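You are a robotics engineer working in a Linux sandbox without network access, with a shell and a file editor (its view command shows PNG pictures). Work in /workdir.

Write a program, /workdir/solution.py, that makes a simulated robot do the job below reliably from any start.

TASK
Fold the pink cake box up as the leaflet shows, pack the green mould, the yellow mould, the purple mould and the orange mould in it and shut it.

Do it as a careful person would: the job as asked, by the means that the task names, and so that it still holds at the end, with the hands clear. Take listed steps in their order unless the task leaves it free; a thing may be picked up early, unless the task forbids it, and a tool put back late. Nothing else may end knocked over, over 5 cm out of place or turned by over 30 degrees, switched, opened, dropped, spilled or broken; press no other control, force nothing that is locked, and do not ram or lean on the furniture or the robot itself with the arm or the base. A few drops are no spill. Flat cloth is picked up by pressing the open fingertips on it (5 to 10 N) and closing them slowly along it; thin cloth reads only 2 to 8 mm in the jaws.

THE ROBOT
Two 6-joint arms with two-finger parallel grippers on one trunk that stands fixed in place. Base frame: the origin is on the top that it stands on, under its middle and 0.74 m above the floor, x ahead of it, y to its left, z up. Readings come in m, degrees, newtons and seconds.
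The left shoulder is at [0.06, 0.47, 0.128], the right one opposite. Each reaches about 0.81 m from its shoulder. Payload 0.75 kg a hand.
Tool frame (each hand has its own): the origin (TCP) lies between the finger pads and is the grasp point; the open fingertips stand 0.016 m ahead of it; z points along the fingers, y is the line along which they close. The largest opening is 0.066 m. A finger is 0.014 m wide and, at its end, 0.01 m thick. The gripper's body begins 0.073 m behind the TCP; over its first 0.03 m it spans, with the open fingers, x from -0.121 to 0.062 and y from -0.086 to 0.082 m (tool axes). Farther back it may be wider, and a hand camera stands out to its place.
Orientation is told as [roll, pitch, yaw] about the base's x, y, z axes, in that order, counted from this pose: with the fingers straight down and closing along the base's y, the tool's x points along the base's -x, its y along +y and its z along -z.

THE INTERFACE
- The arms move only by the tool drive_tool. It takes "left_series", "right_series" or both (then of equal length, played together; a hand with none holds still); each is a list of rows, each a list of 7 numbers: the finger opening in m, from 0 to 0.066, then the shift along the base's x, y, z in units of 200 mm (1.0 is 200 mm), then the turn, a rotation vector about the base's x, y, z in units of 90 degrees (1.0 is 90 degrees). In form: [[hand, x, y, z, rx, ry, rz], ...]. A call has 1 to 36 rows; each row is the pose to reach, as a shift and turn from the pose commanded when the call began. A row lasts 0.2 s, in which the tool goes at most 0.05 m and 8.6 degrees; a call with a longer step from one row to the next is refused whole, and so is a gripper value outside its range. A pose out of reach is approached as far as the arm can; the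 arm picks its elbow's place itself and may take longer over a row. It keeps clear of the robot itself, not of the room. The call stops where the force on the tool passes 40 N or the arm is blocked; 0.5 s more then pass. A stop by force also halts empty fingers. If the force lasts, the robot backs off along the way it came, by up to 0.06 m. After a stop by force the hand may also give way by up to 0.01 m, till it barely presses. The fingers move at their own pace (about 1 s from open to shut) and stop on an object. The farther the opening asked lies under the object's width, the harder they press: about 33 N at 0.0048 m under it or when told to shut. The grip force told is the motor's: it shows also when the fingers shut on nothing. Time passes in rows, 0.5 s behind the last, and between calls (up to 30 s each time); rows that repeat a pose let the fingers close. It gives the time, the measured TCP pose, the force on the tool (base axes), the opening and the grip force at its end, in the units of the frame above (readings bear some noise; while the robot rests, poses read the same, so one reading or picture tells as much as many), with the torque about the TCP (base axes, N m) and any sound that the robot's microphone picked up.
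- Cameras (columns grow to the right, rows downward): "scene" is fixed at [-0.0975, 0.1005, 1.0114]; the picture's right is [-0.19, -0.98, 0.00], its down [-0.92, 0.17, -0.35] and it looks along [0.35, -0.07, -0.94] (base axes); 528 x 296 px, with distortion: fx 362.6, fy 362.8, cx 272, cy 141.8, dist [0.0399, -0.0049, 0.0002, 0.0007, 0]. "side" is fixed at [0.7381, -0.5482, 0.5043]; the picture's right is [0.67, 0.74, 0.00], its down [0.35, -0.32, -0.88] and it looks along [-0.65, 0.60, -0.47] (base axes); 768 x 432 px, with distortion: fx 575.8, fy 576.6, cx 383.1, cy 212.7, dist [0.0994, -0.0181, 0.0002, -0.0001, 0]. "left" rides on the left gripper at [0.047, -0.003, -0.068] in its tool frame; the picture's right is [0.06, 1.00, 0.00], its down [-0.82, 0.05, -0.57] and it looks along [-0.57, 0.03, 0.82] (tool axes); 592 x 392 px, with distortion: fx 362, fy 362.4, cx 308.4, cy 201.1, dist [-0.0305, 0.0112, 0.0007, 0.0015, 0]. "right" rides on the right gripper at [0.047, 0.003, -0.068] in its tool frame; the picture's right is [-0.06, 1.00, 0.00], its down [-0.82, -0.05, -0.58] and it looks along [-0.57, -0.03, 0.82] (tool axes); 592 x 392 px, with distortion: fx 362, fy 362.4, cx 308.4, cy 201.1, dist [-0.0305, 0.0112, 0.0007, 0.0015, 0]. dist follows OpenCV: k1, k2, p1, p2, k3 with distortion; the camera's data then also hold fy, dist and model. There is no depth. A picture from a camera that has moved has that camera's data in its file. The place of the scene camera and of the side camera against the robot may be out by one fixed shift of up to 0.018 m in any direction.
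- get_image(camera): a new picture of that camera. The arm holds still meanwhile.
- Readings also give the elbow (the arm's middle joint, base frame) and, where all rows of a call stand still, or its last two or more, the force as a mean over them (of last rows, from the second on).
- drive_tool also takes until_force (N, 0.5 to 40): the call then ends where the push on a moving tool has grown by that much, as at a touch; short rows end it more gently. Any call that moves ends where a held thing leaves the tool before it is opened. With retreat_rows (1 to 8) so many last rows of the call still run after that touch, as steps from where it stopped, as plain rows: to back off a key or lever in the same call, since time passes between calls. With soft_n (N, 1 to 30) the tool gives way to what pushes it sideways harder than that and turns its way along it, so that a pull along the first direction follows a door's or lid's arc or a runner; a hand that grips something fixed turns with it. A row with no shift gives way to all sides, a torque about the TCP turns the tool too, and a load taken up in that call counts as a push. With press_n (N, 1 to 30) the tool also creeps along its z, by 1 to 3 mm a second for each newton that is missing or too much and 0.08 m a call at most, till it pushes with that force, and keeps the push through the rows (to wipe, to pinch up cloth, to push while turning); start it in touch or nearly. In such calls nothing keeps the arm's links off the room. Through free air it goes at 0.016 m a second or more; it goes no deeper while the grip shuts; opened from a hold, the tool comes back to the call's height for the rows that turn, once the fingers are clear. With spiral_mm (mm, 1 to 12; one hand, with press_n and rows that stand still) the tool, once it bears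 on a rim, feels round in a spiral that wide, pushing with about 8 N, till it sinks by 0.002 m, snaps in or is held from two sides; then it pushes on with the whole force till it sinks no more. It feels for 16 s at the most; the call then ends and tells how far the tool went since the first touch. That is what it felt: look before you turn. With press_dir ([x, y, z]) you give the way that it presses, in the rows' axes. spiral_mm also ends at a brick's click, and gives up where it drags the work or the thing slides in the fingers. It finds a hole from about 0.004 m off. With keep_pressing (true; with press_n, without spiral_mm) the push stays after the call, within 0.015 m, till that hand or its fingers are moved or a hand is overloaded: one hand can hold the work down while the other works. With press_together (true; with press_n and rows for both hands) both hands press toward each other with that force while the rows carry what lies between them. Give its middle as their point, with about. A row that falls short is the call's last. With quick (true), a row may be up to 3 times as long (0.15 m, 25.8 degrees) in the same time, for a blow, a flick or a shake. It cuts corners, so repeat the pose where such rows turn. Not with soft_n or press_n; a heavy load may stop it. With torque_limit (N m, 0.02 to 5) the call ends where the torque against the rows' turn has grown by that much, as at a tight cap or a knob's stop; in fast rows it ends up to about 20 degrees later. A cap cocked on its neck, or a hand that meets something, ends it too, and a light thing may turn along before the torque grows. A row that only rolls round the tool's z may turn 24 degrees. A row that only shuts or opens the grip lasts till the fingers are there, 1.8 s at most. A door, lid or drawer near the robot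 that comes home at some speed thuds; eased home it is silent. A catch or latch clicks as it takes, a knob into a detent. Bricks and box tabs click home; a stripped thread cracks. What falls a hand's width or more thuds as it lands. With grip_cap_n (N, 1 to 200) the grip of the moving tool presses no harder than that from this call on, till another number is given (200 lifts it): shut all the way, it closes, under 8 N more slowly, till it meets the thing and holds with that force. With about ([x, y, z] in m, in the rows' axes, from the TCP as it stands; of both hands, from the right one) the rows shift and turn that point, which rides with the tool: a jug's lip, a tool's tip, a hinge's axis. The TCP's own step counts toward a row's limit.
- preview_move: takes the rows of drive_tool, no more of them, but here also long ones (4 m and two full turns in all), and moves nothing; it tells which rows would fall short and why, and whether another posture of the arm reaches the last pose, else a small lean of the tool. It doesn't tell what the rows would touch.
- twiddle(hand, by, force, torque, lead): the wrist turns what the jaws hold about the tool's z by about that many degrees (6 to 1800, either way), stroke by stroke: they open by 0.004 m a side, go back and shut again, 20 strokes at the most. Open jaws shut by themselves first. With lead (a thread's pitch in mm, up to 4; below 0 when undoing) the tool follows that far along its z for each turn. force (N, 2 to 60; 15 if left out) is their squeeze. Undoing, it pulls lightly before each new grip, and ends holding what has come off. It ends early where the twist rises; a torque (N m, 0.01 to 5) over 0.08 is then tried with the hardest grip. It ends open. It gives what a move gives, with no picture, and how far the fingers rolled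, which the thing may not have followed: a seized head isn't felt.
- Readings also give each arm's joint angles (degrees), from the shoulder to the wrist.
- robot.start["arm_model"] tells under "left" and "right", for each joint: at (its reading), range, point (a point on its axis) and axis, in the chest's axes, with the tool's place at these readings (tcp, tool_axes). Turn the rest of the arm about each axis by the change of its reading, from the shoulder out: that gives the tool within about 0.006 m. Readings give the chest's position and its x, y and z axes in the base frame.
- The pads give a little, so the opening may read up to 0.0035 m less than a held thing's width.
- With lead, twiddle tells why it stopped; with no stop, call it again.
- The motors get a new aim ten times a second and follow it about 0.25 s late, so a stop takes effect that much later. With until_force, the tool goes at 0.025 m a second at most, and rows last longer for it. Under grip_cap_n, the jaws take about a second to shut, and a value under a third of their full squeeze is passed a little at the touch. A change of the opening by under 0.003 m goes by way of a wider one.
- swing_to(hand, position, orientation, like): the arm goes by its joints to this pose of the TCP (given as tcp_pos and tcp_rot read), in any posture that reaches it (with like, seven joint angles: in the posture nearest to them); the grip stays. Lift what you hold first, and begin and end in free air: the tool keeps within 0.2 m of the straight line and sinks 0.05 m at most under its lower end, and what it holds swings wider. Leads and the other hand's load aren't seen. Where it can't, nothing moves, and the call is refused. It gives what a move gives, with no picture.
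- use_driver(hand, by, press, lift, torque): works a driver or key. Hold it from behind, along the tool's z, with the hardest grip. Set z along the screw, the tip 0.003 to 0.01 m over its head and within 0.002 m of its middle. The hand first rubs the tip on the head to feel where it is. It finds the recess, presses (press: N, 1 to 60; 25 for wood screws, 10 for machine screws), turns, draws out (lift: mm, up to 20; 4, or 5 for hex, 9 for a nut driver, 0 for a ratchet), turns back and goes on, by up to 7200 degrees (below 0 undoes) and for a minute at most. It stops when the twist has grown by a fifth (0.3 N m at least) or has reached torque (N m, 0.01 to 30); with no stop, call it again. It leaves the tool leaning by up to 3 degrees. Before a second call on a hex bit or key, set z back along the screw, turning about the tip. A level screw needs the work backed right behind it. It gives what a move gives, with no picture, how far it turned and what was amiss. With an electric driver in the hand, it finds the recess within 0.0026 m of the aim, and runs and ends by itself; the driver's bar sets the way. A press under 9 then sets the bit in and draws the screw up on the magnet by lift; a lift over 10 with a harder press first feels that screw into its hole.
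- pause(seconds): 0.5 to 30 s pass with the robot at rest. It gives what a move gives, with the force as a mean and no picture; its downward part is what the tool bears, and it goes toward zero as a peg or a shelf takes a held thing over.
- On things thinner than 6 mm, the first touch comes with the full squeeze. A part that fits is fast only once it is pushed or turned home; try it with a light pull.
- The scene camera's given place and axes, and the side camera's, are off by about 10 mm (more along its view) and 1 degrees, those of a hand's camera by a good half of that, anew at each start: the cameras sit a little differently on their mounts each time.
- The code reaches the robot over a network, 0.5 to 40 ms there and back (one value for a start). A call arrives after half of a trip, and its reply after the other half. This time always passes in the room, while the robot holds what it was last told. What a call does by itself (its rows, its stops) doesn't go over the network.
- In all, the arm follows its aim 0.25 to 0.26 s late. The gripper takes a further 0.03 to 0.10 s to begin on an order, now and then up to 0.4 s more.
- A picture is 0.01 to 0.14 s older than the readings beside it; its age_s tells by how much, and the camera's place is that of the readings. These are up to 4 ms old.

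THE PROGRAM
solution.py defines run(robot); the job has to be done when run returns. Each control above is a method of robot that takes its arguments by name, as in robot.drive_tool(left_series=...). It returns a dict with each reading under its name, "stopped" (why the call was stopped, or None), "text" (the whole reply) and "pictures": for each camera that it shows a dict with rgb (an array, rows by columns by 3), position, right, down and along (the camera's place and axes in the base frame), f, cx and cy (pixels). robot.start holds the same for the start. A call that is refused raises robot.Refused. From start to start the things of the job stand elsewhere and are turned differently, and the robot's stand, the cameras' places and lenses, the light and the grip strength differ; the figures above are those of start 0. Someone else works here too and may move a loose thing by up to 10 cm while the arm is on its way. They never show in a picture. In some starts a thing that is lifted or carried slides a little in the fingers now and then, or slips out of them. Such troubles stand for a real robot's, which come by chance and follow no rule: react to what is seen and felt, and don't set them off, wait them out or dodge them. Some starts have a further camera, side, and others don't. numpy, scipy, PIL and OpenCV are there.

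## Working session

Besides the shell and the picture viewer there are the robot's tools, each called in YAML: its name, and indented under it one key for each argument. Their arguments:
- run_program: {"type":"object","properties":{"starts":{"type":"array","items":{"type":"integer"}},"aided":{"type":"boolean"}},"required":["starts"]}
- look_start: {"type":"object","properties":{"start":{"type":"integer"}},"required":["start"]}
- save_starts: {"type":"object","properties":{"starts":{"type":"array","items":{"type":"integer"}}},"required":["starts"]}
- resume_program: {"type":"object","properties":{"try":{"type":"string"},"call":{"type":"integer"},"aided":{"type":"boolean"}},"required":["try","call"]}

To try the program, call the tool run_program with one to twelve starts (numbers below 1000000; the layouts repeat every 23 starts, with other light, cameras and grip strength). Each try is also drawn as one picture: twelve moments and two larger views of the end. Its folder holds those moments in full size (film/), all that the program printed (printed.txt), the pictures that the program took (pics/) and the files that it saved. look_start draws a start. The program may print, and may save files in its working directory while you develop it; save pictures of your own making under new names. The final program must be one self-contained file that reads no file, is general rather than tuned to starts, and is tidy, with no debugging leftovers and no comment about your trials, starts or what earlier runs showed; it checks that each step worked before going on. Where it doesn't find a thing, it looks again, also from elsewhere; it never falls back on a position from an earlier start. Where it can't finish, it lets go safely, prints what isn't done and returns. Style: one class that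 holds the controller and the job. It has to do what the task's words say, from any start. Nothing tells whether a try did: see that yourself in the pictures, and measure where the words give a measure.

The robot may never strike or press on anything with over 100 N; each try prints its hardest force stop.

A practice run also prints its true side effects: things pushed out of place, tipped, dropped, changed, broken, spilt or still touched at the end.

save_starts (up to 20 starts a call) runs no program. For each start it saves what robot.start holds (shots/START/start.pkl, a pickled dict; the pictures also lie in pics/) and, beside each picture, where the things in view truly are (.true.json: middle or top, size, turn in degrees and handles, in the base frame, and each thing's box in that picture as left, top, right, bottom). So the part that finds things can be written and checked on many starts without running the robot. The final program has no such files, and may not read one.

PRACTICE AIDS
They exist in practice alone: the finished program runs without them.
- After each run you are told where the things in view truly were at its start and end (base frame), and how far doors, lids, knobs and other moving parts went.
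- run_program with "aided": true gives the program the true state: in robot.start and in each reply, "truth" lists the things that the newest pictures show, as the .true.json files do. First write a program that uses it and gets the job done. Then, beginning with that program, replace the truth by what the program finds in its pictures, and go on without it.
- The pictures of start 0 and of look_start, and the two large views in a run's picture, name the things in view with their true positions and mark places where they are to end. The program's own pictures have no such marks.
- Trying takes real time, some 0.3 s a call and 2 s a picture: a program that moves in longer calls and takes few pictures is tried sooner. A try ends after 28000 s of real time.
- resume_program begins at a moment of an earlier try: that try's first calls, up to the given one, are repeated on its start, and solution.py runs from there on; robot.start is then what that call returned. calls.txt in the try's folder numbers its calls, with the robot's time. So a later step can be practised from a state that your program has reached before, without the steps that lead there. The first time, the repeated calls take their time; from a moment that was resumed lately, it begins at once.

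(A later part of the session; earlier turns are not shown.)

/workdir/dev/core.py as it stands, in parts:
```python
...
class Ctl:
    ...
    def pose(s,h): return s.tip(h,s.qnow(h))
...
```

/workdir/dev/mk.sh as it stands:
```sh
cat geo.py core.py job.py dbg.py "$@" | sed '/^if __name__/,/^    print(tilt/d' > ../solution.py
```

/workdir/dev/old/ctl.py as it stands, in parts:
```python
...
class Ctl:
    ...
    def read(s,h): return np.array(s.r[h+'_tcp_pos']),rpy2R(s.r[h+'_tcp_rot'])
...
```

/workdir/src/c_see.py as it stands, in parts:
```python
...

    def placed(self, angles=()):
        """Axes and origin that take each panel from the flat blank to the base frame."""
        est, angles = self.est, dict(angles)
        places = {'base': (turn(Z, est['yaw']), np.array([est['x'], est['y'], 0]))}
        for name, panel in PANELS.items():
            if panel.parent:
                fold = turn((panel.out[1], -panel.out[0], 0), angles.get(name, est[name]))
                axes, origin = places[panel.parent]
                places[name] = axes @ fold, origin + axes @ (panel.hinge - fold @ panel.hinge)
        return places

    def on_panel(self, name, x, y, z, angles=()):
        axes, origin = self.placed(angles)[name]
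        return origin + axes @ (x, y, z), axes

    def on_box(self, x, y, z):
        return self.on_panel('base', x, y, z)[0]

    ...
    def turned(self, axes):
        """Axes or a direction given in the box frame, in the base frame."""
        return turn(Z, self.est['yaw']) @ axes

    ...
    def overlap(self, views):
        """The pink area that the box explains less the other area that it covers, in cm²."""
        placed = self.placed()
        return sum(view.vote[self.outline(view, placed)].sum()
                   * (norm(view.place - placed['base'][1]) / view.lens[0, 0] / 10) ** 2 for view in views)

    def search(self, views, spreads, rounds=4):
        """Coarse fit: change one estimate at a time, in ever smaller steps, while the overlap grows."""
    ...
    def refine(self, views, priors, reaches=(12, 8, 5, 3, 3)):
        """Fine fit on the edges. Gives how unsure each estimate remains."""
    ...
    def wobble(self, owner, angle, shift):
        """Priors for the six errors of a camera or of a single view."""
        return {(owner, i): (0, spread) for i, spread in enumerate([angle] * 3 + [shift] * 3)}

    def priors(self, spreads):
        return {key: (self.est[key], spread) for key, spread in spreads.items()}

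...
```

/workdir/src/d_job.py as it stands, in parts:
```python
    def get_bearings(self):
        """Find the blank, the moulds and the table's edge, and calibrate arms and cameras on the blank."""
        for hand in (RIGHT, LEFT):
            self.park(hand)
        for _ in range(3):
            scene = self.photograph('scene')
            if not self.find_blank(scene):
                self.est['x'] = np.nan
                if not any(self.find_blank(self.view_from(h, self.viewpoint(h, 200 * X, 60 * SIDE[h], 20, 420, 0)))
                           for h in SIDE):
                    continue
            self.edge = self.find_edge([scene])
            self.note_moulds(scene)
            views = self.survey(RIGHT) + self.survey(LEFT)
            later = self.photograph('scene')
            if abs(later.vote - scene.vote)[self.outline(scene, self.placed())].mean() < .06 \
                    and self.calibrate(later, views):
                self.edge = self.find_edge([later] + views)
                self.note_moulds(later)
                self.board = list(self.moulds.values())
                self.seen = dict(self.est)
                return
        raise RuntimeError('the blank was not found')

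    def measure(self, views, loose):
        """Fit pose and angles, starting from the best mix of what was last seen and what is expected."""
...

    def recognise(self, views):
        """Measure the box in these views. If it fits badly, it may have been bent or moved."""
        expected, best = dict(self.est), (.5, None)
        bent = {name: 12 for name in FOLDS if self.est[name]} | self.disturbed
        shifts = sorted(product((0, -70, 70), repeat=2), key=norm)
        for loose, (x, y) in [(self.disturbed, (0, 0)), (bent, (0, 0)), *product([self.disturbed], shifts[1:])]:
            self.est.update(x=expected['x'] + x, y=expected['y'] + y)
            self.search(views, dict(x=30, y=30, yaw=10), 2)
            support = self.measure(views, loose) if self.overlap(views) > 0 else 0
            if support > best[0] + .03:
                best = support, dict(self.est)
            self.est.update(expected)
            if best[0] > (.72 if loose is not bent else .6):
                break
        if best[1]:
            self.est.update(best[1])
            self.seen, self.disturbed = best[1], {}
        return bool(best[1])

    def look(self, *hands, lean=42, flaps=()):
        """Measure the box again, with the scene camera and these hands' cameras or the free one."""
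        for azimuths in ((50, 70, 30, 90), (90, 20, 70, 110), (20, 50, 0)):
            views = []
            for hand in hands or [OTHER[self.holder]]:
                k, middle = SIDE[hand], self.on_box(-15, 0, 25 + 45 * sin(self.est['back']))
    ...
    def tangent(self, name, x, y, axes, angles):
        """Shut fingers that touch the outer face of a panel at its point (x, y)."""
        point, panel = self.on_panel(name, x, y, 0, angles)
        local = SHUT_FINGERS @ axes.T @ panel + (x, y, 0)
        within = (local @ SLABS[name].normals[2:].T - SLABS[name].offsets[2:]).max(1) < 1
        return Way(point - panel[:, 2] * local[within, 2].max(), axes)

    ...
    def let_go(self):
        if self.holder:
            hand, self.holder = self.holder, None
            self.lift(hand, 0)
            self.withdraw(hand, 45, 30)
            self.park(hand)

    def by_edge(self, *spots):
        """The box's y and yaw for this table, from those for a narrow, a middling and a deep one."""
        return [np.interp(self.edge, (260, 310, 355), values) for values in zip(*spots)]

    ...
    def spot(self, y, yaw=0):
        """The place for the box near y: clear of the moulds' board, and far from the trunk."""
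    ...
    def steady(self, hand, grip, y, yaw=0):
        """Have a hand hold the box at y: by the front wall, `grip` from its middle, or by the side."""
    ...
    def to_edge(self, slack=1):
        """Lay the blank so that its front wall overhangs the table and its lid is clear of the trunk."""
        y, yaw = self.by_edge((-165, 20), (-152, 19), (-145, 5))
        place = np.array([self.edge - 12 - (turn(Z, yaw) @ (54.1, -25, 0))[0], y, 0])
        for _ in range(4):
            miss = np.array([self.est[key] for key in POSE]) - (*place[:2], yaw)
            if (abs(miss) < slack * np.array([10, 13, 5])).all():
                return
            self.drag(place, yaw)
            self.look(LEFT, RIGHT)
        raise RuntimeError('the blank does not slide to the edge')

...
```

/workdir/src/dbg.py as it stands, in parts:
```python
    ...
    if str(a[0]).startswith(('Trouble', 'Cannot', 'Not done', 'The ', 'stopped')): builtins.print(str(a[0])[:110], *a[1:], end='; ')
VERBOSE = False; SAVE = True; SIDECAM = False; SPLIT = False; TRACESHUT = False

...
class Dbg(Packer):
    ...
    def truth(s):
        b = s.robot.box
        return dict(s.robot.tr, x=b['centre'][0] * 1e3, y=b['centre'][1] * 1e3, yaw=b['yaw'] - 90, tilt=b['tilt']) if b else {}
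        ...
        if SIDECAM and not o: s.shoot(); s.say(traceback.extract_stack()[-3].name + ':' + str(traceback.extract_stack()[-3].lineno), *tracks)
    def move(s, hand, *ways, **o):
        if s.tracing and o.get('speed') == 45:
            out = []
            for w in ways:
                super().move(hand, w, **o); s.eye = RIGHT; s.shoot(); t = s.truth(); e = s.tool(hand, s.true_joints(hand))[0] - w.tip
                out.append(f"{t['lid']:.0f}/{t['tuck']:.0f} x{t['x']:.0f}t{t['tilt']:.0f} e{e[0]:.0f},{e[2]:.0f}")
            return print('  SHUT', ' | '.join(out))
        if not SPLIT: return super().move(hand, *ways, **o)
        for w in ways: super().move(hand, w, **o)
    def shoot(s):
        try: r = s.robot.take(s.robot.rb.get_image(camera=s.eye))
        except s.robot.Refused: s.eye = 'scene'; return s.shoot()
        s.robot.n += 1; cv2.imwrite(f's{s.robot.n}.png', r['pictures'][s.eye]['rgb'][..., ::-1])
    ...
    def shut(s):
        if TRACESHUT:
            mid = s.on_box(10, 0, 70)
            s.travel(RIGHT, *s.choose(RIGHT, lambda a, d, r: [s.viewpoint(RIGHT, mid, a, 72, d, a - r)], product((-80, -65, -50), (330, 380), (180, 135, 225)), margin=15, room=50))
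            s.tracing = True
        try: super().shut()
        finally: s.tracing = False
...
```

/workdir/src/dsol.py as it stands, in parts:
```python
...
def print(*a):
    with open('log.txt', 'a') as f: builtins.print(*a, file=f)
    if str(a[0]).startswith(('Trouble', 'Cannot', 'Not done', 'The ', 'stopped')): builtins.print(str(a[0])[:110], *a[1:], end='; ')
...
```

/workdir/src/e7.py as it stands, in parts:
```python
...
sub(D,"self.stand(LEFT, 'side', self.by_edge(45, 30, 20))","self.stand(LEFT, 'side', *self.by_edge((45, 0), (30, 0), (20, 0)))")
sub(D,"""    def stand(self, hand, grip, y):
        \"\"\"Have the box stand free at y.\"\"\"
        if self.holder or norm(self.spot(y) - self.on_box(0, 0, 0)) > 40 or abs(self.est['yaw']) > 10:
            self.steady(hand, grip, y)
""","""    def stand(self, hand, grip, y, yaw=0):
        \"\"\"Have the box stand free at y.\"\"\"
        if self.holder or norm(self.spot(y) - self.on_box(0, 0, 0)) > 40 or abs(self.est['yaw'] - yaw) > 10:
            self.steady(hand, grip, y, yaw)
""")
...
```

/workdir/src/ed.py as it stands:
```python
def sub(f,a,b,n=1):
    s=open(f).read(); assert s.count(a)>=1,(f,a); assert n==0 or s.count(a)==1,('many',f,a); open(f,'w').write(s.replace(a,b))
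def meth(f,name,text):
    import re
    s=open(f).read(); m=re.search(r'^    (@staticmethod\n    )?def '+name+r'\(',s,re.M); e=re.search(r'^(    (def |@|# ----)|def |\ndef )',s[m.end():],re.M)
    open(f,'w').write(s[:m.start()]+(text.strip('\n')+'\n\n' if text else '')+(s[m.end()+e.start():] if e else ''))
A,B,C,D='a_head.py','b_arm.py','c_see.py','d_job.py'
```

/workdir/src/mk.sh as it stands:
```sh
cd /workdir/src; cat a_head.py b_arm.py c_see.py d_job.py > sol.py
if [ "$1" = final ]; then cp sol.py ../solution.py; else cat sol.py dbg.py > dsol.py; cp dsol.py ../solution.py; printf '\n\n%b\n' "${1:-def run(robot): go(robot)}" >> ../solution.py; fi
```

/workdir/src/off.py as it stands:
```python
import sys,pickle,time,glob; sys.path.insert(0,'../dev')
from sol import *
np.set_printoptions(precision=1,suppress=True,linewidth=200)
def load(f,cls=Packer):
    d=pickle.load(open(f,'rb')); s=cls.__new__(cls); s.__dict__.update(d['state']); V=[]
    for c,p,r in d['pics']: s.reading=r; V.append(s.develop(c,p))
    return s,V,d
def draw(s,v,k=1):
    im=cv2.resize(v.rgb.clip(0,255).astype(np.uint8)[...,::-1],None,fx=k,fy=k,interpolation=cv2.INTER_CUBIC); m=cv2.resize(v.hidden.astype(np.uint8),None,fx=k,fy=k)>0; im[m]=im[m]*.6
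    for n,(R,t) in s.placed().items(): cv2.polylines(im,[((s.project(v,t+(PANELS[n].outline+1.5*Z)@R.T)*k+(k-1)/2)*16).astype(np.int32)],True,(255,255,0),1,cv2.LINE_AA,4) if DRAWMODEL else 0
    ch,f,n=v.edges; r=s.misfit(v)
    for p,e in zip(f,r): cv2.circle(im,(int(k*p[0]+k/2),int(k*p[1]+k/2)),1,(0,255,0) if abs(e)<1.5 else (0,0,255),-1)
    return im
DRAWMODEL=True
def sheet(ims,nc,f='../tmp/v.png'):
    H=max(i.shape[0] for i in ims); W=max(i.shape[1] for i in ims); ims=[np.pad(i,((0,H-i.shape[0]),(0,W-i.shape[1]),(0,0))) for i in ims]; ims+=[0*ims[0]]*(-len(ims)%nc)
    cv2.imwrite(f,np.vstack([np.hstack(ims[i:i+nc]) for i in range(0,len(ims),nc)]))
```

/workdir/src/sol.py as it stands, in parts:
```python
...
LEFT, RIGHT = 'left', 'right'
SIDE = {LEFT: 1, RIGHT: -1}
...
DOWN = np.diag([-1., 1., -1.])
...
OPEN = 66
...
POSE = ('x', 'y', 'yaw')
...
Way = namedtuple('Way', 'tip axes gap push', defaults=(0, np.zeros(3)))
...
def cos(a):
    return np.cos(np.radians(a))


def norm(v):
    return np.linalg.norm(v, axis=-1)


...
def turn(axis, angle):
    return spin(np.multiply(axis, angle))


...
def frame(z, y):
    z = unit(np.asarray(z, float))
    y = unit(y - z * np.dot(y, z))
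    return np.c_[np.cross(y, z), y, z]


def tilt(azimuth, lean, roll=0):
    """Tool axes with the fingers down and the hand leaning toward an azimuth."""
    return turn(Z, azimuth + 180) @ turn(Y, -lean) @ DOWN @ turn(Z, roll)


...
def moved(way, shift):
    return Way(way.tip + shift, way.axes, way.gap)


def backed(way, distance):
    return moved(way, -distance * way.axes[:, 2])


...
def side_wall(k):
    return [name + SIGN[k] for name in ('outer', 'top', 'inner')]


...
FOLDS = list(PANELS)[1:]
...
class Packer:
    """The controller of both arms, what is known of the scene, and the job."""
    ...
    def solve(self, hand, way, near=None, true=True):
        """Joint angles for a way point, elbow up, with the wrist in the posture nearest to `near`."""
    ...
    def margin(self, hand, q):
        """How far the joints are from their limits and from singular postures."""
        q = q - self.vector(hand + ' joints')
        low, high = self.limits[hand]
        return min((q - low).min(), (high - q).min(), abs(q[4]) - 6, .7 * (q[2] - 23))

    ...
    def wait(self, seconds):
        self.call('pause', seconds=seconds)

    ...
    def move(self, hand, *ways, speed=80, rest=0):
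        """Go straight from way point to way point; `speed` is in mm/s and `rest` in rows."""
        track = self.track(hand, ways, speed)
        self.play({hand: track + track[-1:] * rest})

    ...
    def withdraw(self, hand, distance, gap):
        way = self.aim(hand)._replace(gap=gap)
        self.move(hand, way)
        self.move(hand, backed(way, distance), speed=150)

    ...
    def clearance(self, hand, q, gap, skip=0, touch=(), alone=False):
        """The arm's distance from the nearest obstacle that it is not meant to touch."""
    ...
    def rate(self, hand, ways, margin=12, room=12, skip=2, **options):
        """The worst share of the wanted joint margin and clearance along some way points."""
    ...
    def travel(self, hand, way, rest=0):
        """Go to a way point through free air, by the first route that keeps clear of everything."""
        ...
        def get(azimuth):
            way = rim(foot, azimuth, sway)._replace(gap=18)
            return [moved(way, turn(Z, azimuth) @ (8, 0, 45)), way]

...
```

```bash
cd /workdir/src; export OMP_NUM_THREADS=1
cat > e8.py <<'E'
from ed import *
meth(C,'find_blank','''
    def seek(self, view):
        """Look for the box, folded as far as it is, anywhere on the table."""
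        rows, columns = np.nonzero(view.vote > .5)
        eye, rays = self.rays(view, np.c_[columns, rows])
        points = eye - rays * eye[2] / rays[:, 2:]
        points = points[(points[:, 0] > -60) & (points[:, 0] < 500) & (abs(points[:, 1]) < 450)]
        if len(points) < 500:
            return False
        results = []
        for yaw in range(-180, 180, 30):
            x, y, _ = np.median(points, 0) + turn(Z, yaw) @ X * 55 * cos(self.est['back'])
            self.est.update(x=x, y=y, yaw=yaw)
            results.append((self.search([view], dict(x=30, y=30, yaw=12)), self.pose()))
        self.est.update(zip(POSE, max(results)[1]))
        return True

    def find_blank(self, view):
        if not self.seek(view):
            return False
        self.refine([view], self.priors(dict(x=10, y=10, yaw=3)) | self.wobble(view.name, 1, 10))
        return self.support(view) > .5
''')
sub(C,'''    def placed(self, angles=()):''','''    def pose(self):
        return [self.est[key] for key in POSE]

    def placed(self, angles=()):''')
sub(D,"miss = np.array([self.est[key] for key in POSE]) - (*place[:2], yaw)","miss = np.subtract(self.pose(), (*place[:2], yaw))")
meth(D,'recognise','''
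    def recognise(self, views):
        """Measure the box in these views. If it fits badly, it may have been bent, moved or turned."""
        expected, best = dict(self.est), (.5, None)
        bent = {name: 12 for name in FOLDS if self.est[name]} | self.disturbed
        here, *beside = sorted(product((0, -70, 70), repeat=2), key=norm)
        for loose, shift in [(self.disturbed, here), (bent, here), (bent, None),
                             *product([self.disturbed], beside)]:
            if shift:
                self.est.update(x=expected['x'] + shift[0], y=expected['y'] + shift[1])
            else:
                self.seek(views[-1])
            self.search(views, dict(x=30, y=30, yaw=10), 2)
            support = self.measure(views, loose) if self.overlap(views) > 0 else 0
            if support > best[0] + .03:
                best = support, dict(self.est)
            self.est.update(expected)
            if best[0] > (.6 if loose is bent else .72):
                break
        if best[1]:
            self.est.update(best[1])
            self.seen, self.disturbed = best[1], {}
        return bool(best[1])
''')
meth(D,'stand','''
    def stand(self, hand, grip, y):
        """Have the box stand free and straight at y."""
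        if self.holder or norm(self.spot(y) - self.on_box(0, 0, 0)) > 40 or abs(self.est['yaw']) > 10:
            self.steady(hand, grip, y)
            self.let_go()
            self.look(LEFT, lean=33)
''')
meth(D,'shut','''
    def back_up(self):
        """Stand the right fingers behind the back wall, so that the box cannot slide backward."""
        def plan(y, azimuth, lean):
            way = self.tangent('back', -72, y, self.turned(tilt(azimuth, lean)), {})
            return [backed(moved(way, self.turned(-12 * X)), 40), way]

        ways = self.choose(RIGHT, plan, product((10, -10), (-125, -115, -135), (45, 55, 35)),
                           touch=['back'], room=8)
        self.travel(RIGHT, ways[0])
        self.move(RIGHT, ways[1], speed=50)

    def shut(self):
        """With the fingers astride the tuck flap's crease, steer the flap in and press the lid down."""
        upright = self.est['lid'] < 25
        if upright:
            self.stand(LEFT, 'side', *self.by_edge([45], [30], [20]))
        else:
            self.back_up()
        start, tuck = self.est['lid'] + self.est['back'] - 91.4, self.est['tuck']
        # The angles of lid and flap, the fingers' places on them and the downward force.
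        guide = [(start, tuck, 24, 16, 0), (start, tuck + 10, 24, 18, 3)] if upright else [
            (start, tuck + 6, 35, 36, 0), (start, 128, 38, 40, 0)]
        guide += [row for row in ((11, 97, 27, 24, 5), (22, 114, 29, 31, 5), (32, 127, 33, 35, 5),
                                  (44, 126, 40, 42, 4), (56, 129, 43, 43, 4), (66, 121, 33, 40, 3),
                                  (73, 110, 23, 38, 3), (79, 100, 12, 38, 3)) if row[0] > start]

        def plan(y, side):
            def astride(lid, tuck, on_tuck, on_lid, press):
                angles = dict(back=91.4, lid=lid, tuck=tuck)
                a, b = (self.on_panel(name, x, y, 0, angles)[0]
                        for name, x in (('tuck', -215 - on_tuck), ('lid', on_lid - 215)))
                return Way((a + b) / 2, frame(np.cross(self.turned(Y), a - b), side * (a - b)), norm(a - b),
                           -press * Z)

            def on_top(lid, press):
                point = self.on_panel('lid', -178, y, 0, dict(back=91.4, lid=lid))[0]
                return Way(point + self.turned(33 * X), self.turned(frame(-Z, side * X)), OPEN, -press * Z)

            ways = [on_top(start, 0)] if start > 68 else [*[astride(*row) for row in guide], on_top(83, 5)]
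            return [moved(backed(ways[0], 15), 25 * Z), *ways, on_top(89, 6)]

        ways = self.choose(LEFT, plan, product((30, 50), (1, -1)), touch=('lid', 'tuck'))
        self.travel(LEFT, ways[0])
        self.move(LEFT, *ways[1:], speed=45)
        self.wait(12)
        self.move(LEFT, moved(ways[-1], 0), moved(ways[-1], 90 * Z), speed=30)
        if not upright:
            self.withdraw(RIGHT, 50, 0)
        self.est.update(back=90, lid=90, tuck=90)
        self.look(LEFT, RIGHT, lean=68)
''')
E
cp d_job.py d_job.bak; cp c_see.py c_see.bak; python3 e8.py; sh mk.sh
cat > t27.py <<'E'
from off import *
for f in sorted(glob.glob('../runs/074_start9/at_lid_shut*'))[1:2]+[sorted(glob.glob(f'../runs/{r}/at_lid_shut*'))[0] for r in ('075_start12','075_start6','075_start0')]:
    d=pickle.load(open(f,'rb')); s=Packer.__new__(Packer); s.__dict__.update(d); s.stand=lambda *a:0
    if s.est['lid']<25: s.est.update(lid=53,tuck=56,y=s.by_edge([45],[30],[20])[0],yaw=0); s.est['x']-=8
    for h in SIDE: s.joints[h]=s.solve(h,Way(np.array([330,400*SIDE[h],200.]),DOWN))
    print(f,np.round(s.pose()))
    def choose(hand,plan,choices,**o):
        choices=list(choices); w0=Packer.choose(s,hand,plan,choices,**o); o.pop('room',0)
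        for c in choices:
            q=None; m=[]
            for w in plan(*c):
                q=s.solve(hand,w,q); m.append((s.margin(hand,q),s.clearance(hand,q,w.gap,2,**o),w.gap))
            m=np.array(m).round().astype(int); print('*' if np.allclose(w0[-1].axes,w.axes) and np.allclose(w0[-1].tip,w.tip) else ' ',c,'margin',m[:,0],'room',m[:,1],'gap',m[:,2])
        if hand==LEFT: raise SystemExit
        s.joints[hand]=s.solve(hand,w0[-1]); s.gap[hand]=0; return w0
    s.choose=choose; s.travel=s.move=lambda *a,**k:0
    try: s.shut()
    except SystemExit: pass
    except RuntimeError as e: print(e)
E
python3 t27.py
```

```text
../runs/074_start9/at_lid_shut_419.pkl [268.  22.  -0.]
  (10, -125, 45) margin [16 13] room [34  5] gap [0 0]
  (10, -125, 55) margin [23 20] room [21  0] gap [0 0]
  (10, -125, 35) margin [22 18] room [38  4] gap [0 0]
  (10, -115, 45) margin [5 3] room [31  0] gap [0 0]
  (10, -115, 55) margin [15 15] room [24  0] gap [0 0]
  (10, -115, 35) margin [16 12] room [33  0] gap [0 0]
  (10, -135, 45) margin [26 22] room [25  8] gap [0 0]
  (10, -135, 55) margin [31 28] room [11  6] gap [0 0]
  (10, -135, 35) margin [30 25] room [41  5] gap [0 0]
  (-10, -125, 45) margin [15 12] room [39  6] gap [0 0]
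  (-10, -125, 55) margin [23 21] room [28  7] gap [0 0]
  (-10, -125, 35) margin [21 16] room [38  4] gap [0 0]
  (-10, -115, 45) margin [5 3] room [31  1] gap [0 0]
  (-10, -115, 55) margin [17 13] room [30  0] gap [0 0]
  (-10, -115, 35) margin [14 10] room [33  1] gap [0 0]
  (-10, -135, 45) margin [26 22] room [29  8] gap [0 0]
* (-10, -135, 55) margin [32 28] room [15 12] gap [0 0]
  (-10, -135, 35) margin [28 23] room [39  5] gap [0 0]
  (30, 1) margin [34 38 28 24 26 29 34 37 37] room [45 23 28 23 26 22 19 16 11] gap [63 63 37 40 39 39 40 66 66]
* (30, -1) margin [22 22 28 24 26 29 31 27 27] room [45 23 36 29 27 30 27 27 21] gap [63 63 37 40 39 39 40 66 66]
  (50, 1) margin [38 42 31 26 29 33 38 41 41] room [52 36 28 23 20 20 18 16 10] gap [63 63 37 40 39 39 40 66 66]
  (50, -1) margin [23 23 31 26 29 33 32 28 28] room [52 36 29 24 20 20 20 20 19] gap [63 63 37 40 39 39 40 66 66]
../runs/075_start12/at_lid_shut_372.pkl [184.  44.   0.]
the right arm has no room
../runs/075_start6/at_lid_shut_372.pkl [233.  32.   0.]
  (10, -125, 45) margin [19 16] room [1 0] gap [0 0]
  (10, -125, 55) margin [25 22] room [-10  -3] gap [0 0]
  (10, -125, 35) margin [24 20] room [7 3] gap [0 0]
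  (10, -115, 45) margin [9 6] room [17  0] gap [0 0]
  (10, -115, 55) margin [17 15] room [6 0] gap [0 0]
  (10, -115, 35) margin [17 13] room [22  0] gap [0 0]
  (10, -135, 45) margin [30 25] room [-6  6] gap [0 0]
  (10, -135, 55) margin [34 30] room [-17   1] gap [0 0]
  (10, -135, 35) margin [32 27] room [13  4] gap [0 0]
* (-10, -125, 45) margin [19 15] room [12  5] gap [0 0]
  (-10, -125, 55) margin [26 23] room [-1  1] gap [0 0]
  (-10, -125, 35) margin [23 18] room [13  3] gap [0 0]
  (-10, -115, 45) margin [8 6] room [26  0] gap [0 0]
  (-10, -115, 55) margin [18 17] room [20  1] gap [0 0]
  (-10, -115, 35) margin [15 11] room [29  0] gap [0 0]
  (-10, -135, 45) margin [29 25] room [-8  6] gap [0 0]
  (-10, -135, 55) margin [34 30] room [-13  -6] gap [0 0]
  (-10, -135, 35) margin [31 26] room [3 4] gap [0 0]
  (30, 1) margin [40 44 36 33 34 36 40 42 43] room [18  5 29 32 26 27 12 11 12] gap [62 62 37 40 39 39 40 66 66]
  (30, -1) margin [17 16 32 33 34 34 29 24 24] room [18  5 34 32 26 27 12 11 12] gap [62 62 37 40 39 39 40 66 66]
* (50, 1) margin [44 47 40 34 36 40 44 46 46] room [32 16 28 20 20 20 17 18 16] gap [62 62 37 40 39 39 40 66 66]
  (50, -1) margin [18 17 34 34 36 35 31 26 26] room [32 16 28 20 20 20 17 18 16] gap [62 62 37 40 39 39 40 66 66]
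../runs/075_start0/at_lid_shut_377.pkl [261.  20.   0.]
  (10, -125, 45) margin [18 15] room [28  3] gap [0 0]
  (10, -125, 55) margin [25 23] room [14  0] gap [0 0]
  (10, -125, 35) margin [24 19] room [37  3] gap [0 0]
  (10, -115, 45) margin [8 5] room [31  0] gap [0 0]
  (10, -115, 55) margin [18 17] room [23  0] gap [0 0]
  (10, -115, 35) margin [17 13] room [32  0] gap [0 0]
  (10, -135, 45) margin [29 25] room [17  7] gap [0 0]
  (10, -135, 55) margin [34 30] room [6 6] gap [0 0]
  (10, -135, 35) margin [31 27] room [33  4] gap [0 0]
  (-10, -125, 45) margin [18 15] room [33  5] gap [0 0]
  (-10, -125, 55) margin [26 24] room [24  6] gap [0 0]
  (-10, -125, 35) margin [22 18] room [37  3] gap [0 0]
  (-10, -115, 45) margin [7 5] room [30  0] gap [0 0]
  (-10, -115, 55) margin [19 14] room [29  0] gap [0 0]
  (-10, -115, 35) margin [16 11] room [32  0] gap [0 0]
  (-10, -135, 45) margin [28 24] room [23  7] gap [0 0]
* (-10, -135, 55) margin [34 31] room [ 8 11] gap [0 0]
  (-10, -135, 35) margin [30 25] room [32  4] gap [0 0]
* (30, 1) margin [35 38 29 26 27 30 35 37 38] room [45 24 30 26 26 25 16 15 14] gap [62 62 37 40 39 39 40 66 66]
  (30, -1) margin [22 22 29 26 27 30 31 27 27] room [45 24 36 29 26 28 26 24 23] gap [62 62 37 40 39 39 40 66 66]
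  (50, 1) margin [39 42 33 29 31 34 39 41 42] room [54 36 29 23 20 20 15 15 13] gap [62 62 37 40 39 39 40 66 66]
  (50, -1) margin [23 23 33 29 31 34 33 28 28] room [54 36 29 23 20 20 20 20 18] gap [62 62 37 40 39 39 40 66 66]
```

```bash
cd /workdir/src; export OMP_NUM_THREADS=1
cat > t28.py <<'E'
from off import *
S=[]
for f in [sorted(glob.glob(f'../runs/{r}/at_lid_shut*'))[0] for r in ('075_start12','075_start6','075_start0','075_start9')]:
    d=pickle.load(open(f,'rb')); s=Packer.__new__(Packer); s.__dict__.update(d)
    s.est.update(lid=53,tuck=56,y=s.by_edge([45],[30],[20])[0],yaw=0); s.est['x']-=8
    for h in SIDE: s.joints[h]=s.solve(h,Way(np.array([330,400*SIDE[h],200.]),DOWN))
    S.append(s)
res=[]
for c in product((10,-10,-30),(-100,-110,-120,-135,-150),(25,35,45,55),(0,45,90,135,180,225,270,315)):
    y,az,lean,roll=c; r=[]
    for s in S:
        way=s.tangent('back',-72,y,s.turned(tilt(az,lean,roll)),{}); r.append(s.rate(RIGHT,[backed(moved(way,s.turned(-8*X)),35),way],touch=['back'],room=10))
    res.append((min(r),c,np.round(r,1)))
for r in sorted(res,key=lambda r:-r[0])[:15]: print(r[1:])
print()
for r in sorted(res,key=lambda r:-min(r[2][1:]))[:15]: print(r[1:])
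E
python3 t28.py
```

```text
((-30, -135, 25, 90), array([0.3, 0.2, 0.4, 0.4]))
((-30, -100, 25, 45), array([0.1, 0.1, 0.1, 0.1]))
((-30, -100, 25, 225), array([0.1, 0.1, 0.1, 0.1]))
((-10, -100, 25, 45), array([0.1, 0.1, 0.1, 0.1]))
((-10, -100, 25, 225), array([0.1, 0.1, 0.1, 0.1]))
((-10, -110, 25, 45), array([0.1, 0.1, 0.1, 0.1]))
((-30, -110, 25, 45), array([0.1, 0.1, 0.1, 0.1]))
((-30, -110, 25, 225), array([0.1, 0.1, 0.1, 0.1]))
((10, -120, 25, 0), array([0.1, 0.2, 0.3, 0.3]))
((10, -120, 25, 180), array([0.1, 0.2, 0.3, 0.3]))
((-30, -110, 35, 225), array([0. , 0. , 0.1, 0.1]))
((-30, -110, 35, 45), array([0. , 0. , 0.1, 0.1]))
((-10, -110, 35, 45), array([0. , 0. , 0.1, 0.1]))
((-30, -110, 55, 45), array([0. , 0.1, 0. , 0. ]))
((-10, -120, 25, 45), array([0.1, 0. , 0. , 0. ]))

((-30, -150, 45, 90), array([-2.3,  1.1,  1.2,  1.2]))
((-10, -135, 35, 135), array([-3.3,  0.6,  0.8,  0.8]))
((-10, -135, 35, 315), array([-3.3,  0.6,  0.8,  0.8]))
((-10, -135, 45, 90), array([-1.6,  0.6,  0.7,  0.7]))
((-10, -150, 45, 0), array([-2.5,  0.6,  0.9,  0.9]))
((-30, -120, 55, 0), array([-2.3,  0.6,  0.7,  0.7]))
((-30, -120, 55, 315), array([-1.5,  0.6,  0.7,  0.7]))
((-30, -135, 35, 135), array([-2.7,  0.6,  0.8,  0.8]))
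((-30, -135, 35, 315), array([-2.7,  0.6,  0.8,  0.8]))
((-30, -135, 45, 0), array([-1.7,  0.6,  0.7,  0.7]))
((-30, -135, 45, 90), array([-0.9,  0.6,  0.7,  0.8]))
((-30, -150, 45, 45), array([-2.5,  0.6,  0.8,  0.8]))
((10, -150, 25, 90), array([-2.1,  0.5,  0.5,  0.5]))
((10, -150, 25, 270), array([-2.1,  0.5,  0.5,  0.5]))
((-10, -120, 55, 0), array([-3.6,  0.5,  0.6,  0.6]))
```

```bash
cd /workdir/src; export OMP_NUM_THREADS=1
sed -i "s/touch=\['back'\]/touch=['back','lid']/; s/(-100,-110,-120,-135,-150),(25,35,45,55)/(-110,-120,-135,-150,180),(15,25,35,45)/" t28.py; python3 t28.py
```

```text
((10, -120, 15, 0), array([2.1, 2.5, 2.6, 2.6]))
((10, -120, 15, 270), array([1.5, 2.8, 3.2, 2.9]))
((10, 180, 15, 0), array([1.6, 1.4, 1.8, 1.8]))
((10, -150, 15, 0), array([1.3, 1.3, 1.9, 1.9]))
((10, -120, 15, 180), array([2. , 1.8, 1.4, 1.2]))
((-10, -135, 15, 0), array([1.2, 1.9, 2.1, 2.1]))
((10, 180, 15, 315), array([1.2, 2. , 2.6, 2.6]))
((-30, -110, 15, 135), array([1.1, 1.7, 2. , 2. ]))
((-30, -135, 15, 0), array([1.1, 1.2, 1.6, 1.6]))
((-30, -135, 15, 180), array([1.1, 1.2, 1.6, 1.6]))
((-10, 180, 15, 315), array([1.1, 2. , 2.6, 2.3]))
((-30, -110, 15, 225), array([0.9, 1.6, 1.8, 1.8]))
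((10, -135, 15, 0), array([0.9, 1.9, 2.4, 2.4]))
((10, -110, 15, 0), array([0.9, 1.7, 2. , 2. ]))
((-10, 180, 15, 0), array([0.9, 1.4, 1.8, 1.8]))

((10, -120, 15, 270), array([1.5, 2.8, 3.2, 2.9]))
((10, -135, 15, 270), array([-0. ,  3.2,  3.1,  2.7]))
((10, -150, 15, 270), array([-1.3,  2.7,  3. ,  2.7]))
((10, -135, 15, 180), array([-0.3,  2.6,  2.7,  2.7]))
((10, -135, 25, 270), array([-1.3,  2.9,  2.9,  2.6]))
((10, 180, 15, 225), array([-1. ,  2.6,  2.8,  2.6]))
((10, -120, 15, 0), array([2.1, 2.5, 2.6, 2.6]))
((10, 180, 15, 270), array([0.8, 2.6, 2.8, 2.5]))
((10, -120, 25, 315), array([-1.8,  2.4,  2.5,  2.4]))
((10, -150, 15, 315), array([0.5, 2.4, 2.9, 2.5]))
((-10, -135, 15, 270), array([0.8, 2.6, 2.7, 2.4]))
((-10, -150, 15, 315), array([-0.3,  2.4,  2.8,  2.6]))
((-10, 180, 15, 225), array([-0.9,  2.9,  2.7,  2.4]))
((-30, -150, 25, 0), array([-0.9,  3. ,  2.7,  2.4]))
((-10, -150, 15, 270), array([-1.4,  2.9,  2.6,  2.3]))
```

```bash
cd /workdir/src; export OMP_NUM_THREADS=1
cat > t28.py <<'E'
from off import *
S=[]
for f in [sorted(glob.glob(f'../runs/{r}/at_lid_shut*'))[0] for r in ('075_start12','075_start6','075_start0','075_start9')]:
    d=pickle.load(open(f,'rb')); s=Packer.__new__(Packer); s.__dict__.update(d)
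    s.est.update(lid=53,tuck=56,y=s.by_edge([45],[30],[20])[0],yaw=0); s.est['x']-=8
    for h in SIDE: s.joints[h]=s.solve(h,Way(np.array([330,400*SIDE[h],200.]),DOWN))
    s.back_up=lambda:0
    def choose(hand,plan,choices,s=s,**o): s.L=[plan(*c) for c in choices]; raise SystemExit
    s.choose=choose
    try: s.shut()
    except SystemExit: pass
    S.append(s)
res=[]
for c in product((10,-10,-30),(-105,-120,-135,-150),(15,25,35,45),(0,45,90,135,180,225,270,315)):
    y,az,lean,roll=c; r=[]
    for s in S:
        way=s.tangent('back',-72,y,s.turned(tilt(az,lean,roll)),{}); a=s.rate(RIGHT,[backed(moved(way,s.turned(-8*X)),35),way],touch=['back','lid'],room=10)
        if a>.5:
            q=s.joints[RIGHT]; s.joints[RIGHT]=s.solve(RIGHT,way); s.gap[RIGHT]=0
            a=min(a,max(s.rate(LEFT,w[:2]+w[-2:],touch=['lid','tuck']) for w in s.L)); s.joints[RIGHT]=q
        r.append(a)
    res.append((min(r),c,np.round(r,1)))
for r in sorted(res,key=lambda r:-r[0])[:10]: print(r[1:])
print()
for r in sorted(res,key=lambda r:-min(r[2][1:]))[:25]: print(r[1:])
E
time python3 t28.py
```

```text
((-30, -105, 25, 135), array([1.3, 1.5, 1.5, 1.5]))
((-30, -105, 25, 225), array([1.3, 1.4, 1.5, 1.5]))
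((10, -120, 15, 180), array([1.2, 1.3, 1.2, 1.2]))
((-30, -105, 15, 225), array([1.3, 1.2, 1.5, 1.5]))
((-30, -105, 15, 135), array([1.2, 1.3, 1.2, 1.2]))
((-30, -135, 15, 180), array([1.1, 1.2, 1.6, 1.6]))
((-10, -135, 15, 180), array([0.9, 1.3, 1.5, 1.5]))
((10, -150, 15, 225), array([0.8, 0.9, 0.7, 0.7]))
((-30, -135, 15, 90), array([0.7, 0.8, 0.7, 0.7]))
((-30, -120, 25, 45), array([0.6, 0.7, 1.1, 1.1]))

((10, -135, 35, 180), array([-1.8,  1.5,  1.7,  1.7]))
((-10, -135, 25, 180), array([-0.4,  1.5,  1.8,  1.7]))
((-10, -135, 25, 315), array([-1.7,  1.5,  1.6,  1.6]))
((-10, -135, 45, 45), array([-2. ,  1.5,  1.8,  1.7]))
((-30, -105, 25, 135), array([1.3, 1.5, 1.5, 1.5]))
((-30, -135, 25, 180), array([-1.1,  1.5,  1.8,  1.7]))
((-30, -135, 25, 315), array([-1.7,  1.5,  1.7,  1.7]))
((-30, -150, 15, 180), array([0.2, 1.5, 1.5, 1.5]))
((-30, -150, 25, 180), array([-1. ,  1.5,  1.8,  1.7]))
((-30, -150, 35, 45), array([-1.5,  1.5,  1.8,  1.7]))
((-30, -150, 35, 180), array([-1.8,  1.5,  1.8,  1.7]))
((10, -135, 45, 45), array([-2.8,  1.4,  1.8,  1.7]))
((-10, -135, 35, 45), array([-1.2,  1.4,  1.5,  1.5]))
((-10, -150, 25, 45), array([-1.8,  1.4,  1.5,  1.5]))
((-30, -105, 25, 225), array([1.3, 1.4, 1.5, 1.5]))
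((-30, -120, 15, 225), array([-1.1,  1.4,  1.8,  1.7]))
((-30, -135, 35, 45), array([-0.5,  1.4,  1.8,  1.7]))
((-30, -135, 45, 45), array([-1.5,  1.4,  1.5,  1.5]))
((-30, -150, 25, 45), array([-1.2,  1.4,  1.8,  1.7]))
((10, -120, 25, 180), array([0.1, 1.3, 1.4, 1.4]))
((10, -135, 25, 180), array([-1.4,  1.3,  1.5,  1.5]))
((10, -135, 25, 315), array([-1.9,  1.3,  1.5,  1.5]))
((10, -135, 35, 45), array([-1.4,  1.3,  1.5,  1.5]))
((10, -150, 25, 45), array([-1.6,  1.3,  1.5,  1.5]))
((-10, -135, 15, 180), array([0.9, 1.3, 1.5, 1.5]))
real	2m43.324s
user	2m31.929s
sys	0m10.596s
```

```bash
cd /workdir/src; export OMP_NUM_THREADS=1
python3 - <<'E'
from ed import *
meth(D,'back_up','''
    def back_up(self):
        """Stand the right fingers behind the back wall, so that the box cannot slide backward."""
        def plan(azimuth, lean):
            way = self.tangent('back', -72, 10, self.turned(tilt(azimuth, lean, 180)), {})
            return [backed(moved(way, self.turned(-8 * X)), 35), way]

        ways = self.choose(RIGHT, plan, ((-135, 35), (-135, 25), (-120, 15)), touch=('back', 'lid'))
        self.travel(RIGHT, ways[0])
        self.move(RIGHT, ways[1], speed=50)
''')
sub('dbg.py',"super().move(hand, w, **o); s.eye = RIGHT; s.shoot(); t = s.truth()","super().move(hand, w, **o); s.eye = RIGHT if s.est['lid'] < 25 else 'side'; s.shoot(); t = s.truth()")
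sub('dbg.py',"""        if TRACESHUT:
            mid""","""        s.tracing = TRACESHUT
        if TRACESHUT and s.est['lid'] < 25:
            mid""")
sub('dbg.py',"""            s.tracing = True
""","")
sub('dbg.py',"""    def move(s, hand, *ways, **o):
""","""    def move(s, hand, *ways, **o):
        if SPOIL and o.get('speed') == 45 and s.est['lid'] < 25: ways = [w._replace(gap=max(w.gap, 56)) if i > 2 else w for i, w in enumerate(ways)]
""")
sub('dbg.py',"TRACESHUT = False","TRACESHUT = False; SPOIL = False")
E
sh mk.sh
cat > t29.py <<'E'
from off import *
rng=np.random.default_rng(int(sys.argv[1]))
fs=sorted(glob.glob('../runs/075_*/look*.pkl')); n=0
for f in rng.permutation(fs):
    s,V,d=load(f)
    if d['tag']!='look' or V[-1].camera!='scene' or not s.seen: continue
    s.disturbed={}; t=d['truth']; p=rng.uniform(-1,1,3)*(90,90,110)
    for k,v in zip(POSE,p): s.est[k]+=v
    t0=time.time(); ok=s.recognise(V); e=np.array([s.est[k]-t[k] for k in POSE]); e[2]=(e[2]+180)%360-180
    print(f[8:],len(V),p,ok,e,round(s.est['yaw']),'%.1fs'%(time.time()-t0),[k for k in FOLDS if k in t and abs(s.est[k]-t[k])>12]); n+=1
    if n>=14: break
E
(python3 t29.py 0 > /tmp/a0 & python3 t29.py 1 > /tmp/a1; wait); cat /tmp/a0 /tmp/a1
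```

```text
075_start35/look11.pkl 2 [58.3 71.4 18.3] True [ 1.9 -1.6  0.4] -10 1.7s []
075_start35/look33.pkl 2 [-82.8  38.1  15.2] True [0.9 2.4 0.5] 8 1.7s []
075_start3/look05.pkl 3 [58.7  5.8 68.9] True [1.9 0.5 0. ] 8 2.3s []
075_start3/look36.pkl 2 [ 89.5 -26.9 -72.4] True [ 2.1 -2.6 -0.2] 1 1.9s []
075_start2/look09.pkl 2 [-19.5  45.5 -13.4] True [ 1.3  0.3 -0.4] 5 1.8s []
075_start2/look25.pkl 2 [ 15.9 -67.1  49.7] True [ 2.   0.6 -0. ] 1 1.6s []
075_start2/look11.pkl 2 [-39.6 -55.7  79.8] True [ 1.1  0.7 -0.3] -4 2.3s []
075_start6/look22.pkl 2 [11.6 -2.8 87.7] True [-6.2  0.1  0.2] 0 7.9s ['inner+']
075_start0/look03.pkl 3 [-74.5  35.3 -37.8] True [1.3 0.6 0.4] 3 1.8s []
075_start6/look21.pkl 2 [-58.4  31.5 -30.2] True [-6.9 -1.  -0.3] 0 2.1s []
075_start5/look12.pkl 2 [-30.6  79.9 -66.2] True [-5.3  1.3  0.2] -4 2.0s []
075_start9/look23.pkl 2 [  2.2 -85.7 -74.1] True [ 3.   0.3 -0.7] 0 7.9s []
075_start32/look12.pkl 2 [69.  52.1 12.5] True [-1.6 -0.4 -0.1] -3 1.8s []
075_start9/look11.pkl 2 [ -50.    10.4 -107.3] True [ 2.9  0.3 -0.2] -3 7.9s []
075_start2/look06.pkl 3 [-18.1  80.5  32.7] True [ 1.5  0.2 -0.2] 9 3.1s ['front']
075_start5/look26.pkl 2 [ 15.3 -78.2 -98.5] False [  8.6 -78.  -97.9] -98 22.7s []
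075_start1/look02.pkl 3 [-51.9 -65.2 106.4] True [ 0.4 -3.4 -0.7] 9 6.0s []
075_start14/look32.pkl 3 [-89.5 -24.1 -97.1] False [-102.3  -51.9 -162.9] -67 33.1s ['front', 'front ear+', 'top-']
075_start12/look04.pkl 2 [ 25.2 -81.6 -94.9] True [ 3.9 -1.4 -0.1] 18 6.9s ['back']
075_start2/look13.pkl 2 [-75.6 -41.1  16.8] True [ 0.6  0.7 -0.1] -4 2.4s ['back ear+']
075_start1/look12.pkl 2 [ 55.  -41.9 -47.7] True [-0.9 -4.6 -0.3] -4 2.3s ['back ear+']
075_start35/look19.pkl 2 [ 58.4  44.3 -82.1] True [ 2.3 -1.  -0.1] 0 2.6s []
075_start0/look16.pkl 2 [ 55.1  59.6 -70.9] True [1.3 0.8 0.6] 1 1.8s []
075_start14/look03.pkl 3 [ 22.9 -54.6 -56.4] True [-5.4  0.4  0.8] 3 6.0s []
075_start12/look20.pkl 2 [-1.1  4.  -4.6] True [ 2.9 -0.6  0.3] 0 1.9s []
075_start0/look02.pkl 3 [  7.4 -51.6  61.3] True [1.3 1.3 0.8] 0 5.9s []
075_start12/look32.pkl 2 [-40.   74.3   3.3] True [2.4 2.6 0.4] 7 1.6s []
075_start0/look30.pkl 2 [-35.3 -58.6  -3.3] True [ 1.5 -0.7  0.4] 0 1.7s []
```

```bash
cd /workdir/src; export OMP_NUM_THREADS=1; tail -42 ../runs/075_start14/log.txt | cut -c1-200 | head -24
cat > t30.py <<'E'
from off import *
for f in sorted(glob.glob('../runs/075_start14/look*.pkl'))[13:60:9]:
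    s,V,d=load(f); t=d['truth']; s.est.update({k:s.seen[k] for k in s.seen}); s.disturbed=dict.fromkeys(side_wall(1),25)
    t0=time.time(); ok=s.recognise(V); print(f,ok,np.round(s.pose()),[round(t[k]) for k in POSE],t['tilt'],[(k,round(s.est[k]),t[k]) for k in FOLDS if k in t and abs(s.est[k]-t[k])>8],round(time.time()-t0))
E
python3 t30.py
```

```text
back_ear+_folded #133
    tight grab_front right (1, 0) margin 41@1 room 6@1
  look10 0.88 t373 (267 -96 -4) err[-6.   1.5  0.7]
    tight fold_ear left ((90, 78, 50, 28, 5), (53, 50, 42, 36, 34), (42, 42, 40, 36, 35)) margin 16@0 room 5@1
  look11 0.87 t428 (267 -99 -4) err[-6.4  1.1  0.6] back=73 be+=83
  trace 85[83]
front_ear+_folded #152
    tight fold_ear left (40, 16, 34) margin 24@0 room 8@15
  look12 0.88 t453 (266 -100 -4) err[-6.6  1.4  0.6] fe+=91
  trace 92[90]
side_flap+_raised #159
    tight raise_side left (15, 12) margin 27@9 room -0@9
  look13 0.88 t477 (267 -97 -5) err[-6.2  1.1  0.4] o+=44 top+=33 i+=4[2]
side_flap-_raised #169
  look14 0.83 t500 (268 3 0) err[-5.8  2.2  0.3]
    STOP #186 stopped in row 17 (right hand): the force on the tool passed its limit at 40 N (the readin [array([1., 2., 3.]), array([-1., -3.,  0.])]
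Trouble with getting the side flap- raised: stopped in row 17 (right hand): the force on the tool passed its limit at 40 N (the readings are from after the stop); the commanded pose is now the measure
  look15 0.11 t540 (234 -271 22) err[  12.8 -100.4  272. ] tilt50 front=88[74] back=97[78] wing+=22 wing-=9[1] o-=-119[21] top-=0[19]
  look16 0.11 t540 (227 -273 18) err[   6.1 -101.8  267.9] tilt50 front=87[74] back=97[78] lid=-13[0] tuck=-35[-12] be+=87 wing+=33 o+=54 top+=8 i+=-5 wing-=37[1] o-=-122[21] top-=0[19]
  look17 0.10 t540 (234 -270 22) err[ 13.4 -99.2 272.4] tilt50 front=88[74] back=97[78] lid=-2[0] tuck=-12 be+=83 wing+=23 o+=43 top+=32 i+=4 wing-=6[1] o-=-116[21] top-=0[19]
  look18 0.11 t540 (234 -271 22) err[  12.7 -100.   272.1] tilt50 front=88[74] back=97[78] o-=88[21] top-=0[19]
  look19 0.11 t540 (234 -271 22) err[  12.9 -100.2  272.1] tilt50 front=88[74] back=97[78] wing-=12[1] o-=-112[21] top-=0[19]
  look20 0.09 t540 (232 -273 21) err[  11.  -102.3  271.3] tilt50 front=88[74] back=97[78] wing-=5[1] o-=88[21] top-=0[19]
  look21 0.10 t540 (234 -271 23) err[ 13.4 -99.6 272.5] tilt50 front=88[74] back=96[78] wing-=10[1] o-=-119[21] top-=0[19]
../runs/075_start14/look14.pkl True [268.   3.   0.] [274, 1, 0] 0 [('top+', 41, 32.4)] 2
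../runs/075_start14/look23.pkl False [268.   3.   0.] [132, -116, 76] 48 [('front', 88, 73.7), ('front ear+', 91, 71.4), ('outer+', 44, 34.4), ('outer-', 0, 39.0), ('top-', 0, 14.6)] 25
../runs/075_start14/look32.pkl False [268.   3.   0.] [166, -89, -264] 0 [('front', 88, 73.8), ('front ear+', 91, 71.4), ('outer+', 44, 34.4), ('outer-', 0, 10.8), ('top-', 0, 15.3)] 38
```

```bash
cd /workdir/src; sh mk.sh "def run(robot): globals().update(VERBOSE=True, TRACESHUT=True, SPOIL=True); go(robot)"; python3 -c "import ast;ast.parse(open('../solution.py').read())"
```

```text
(no output)
```

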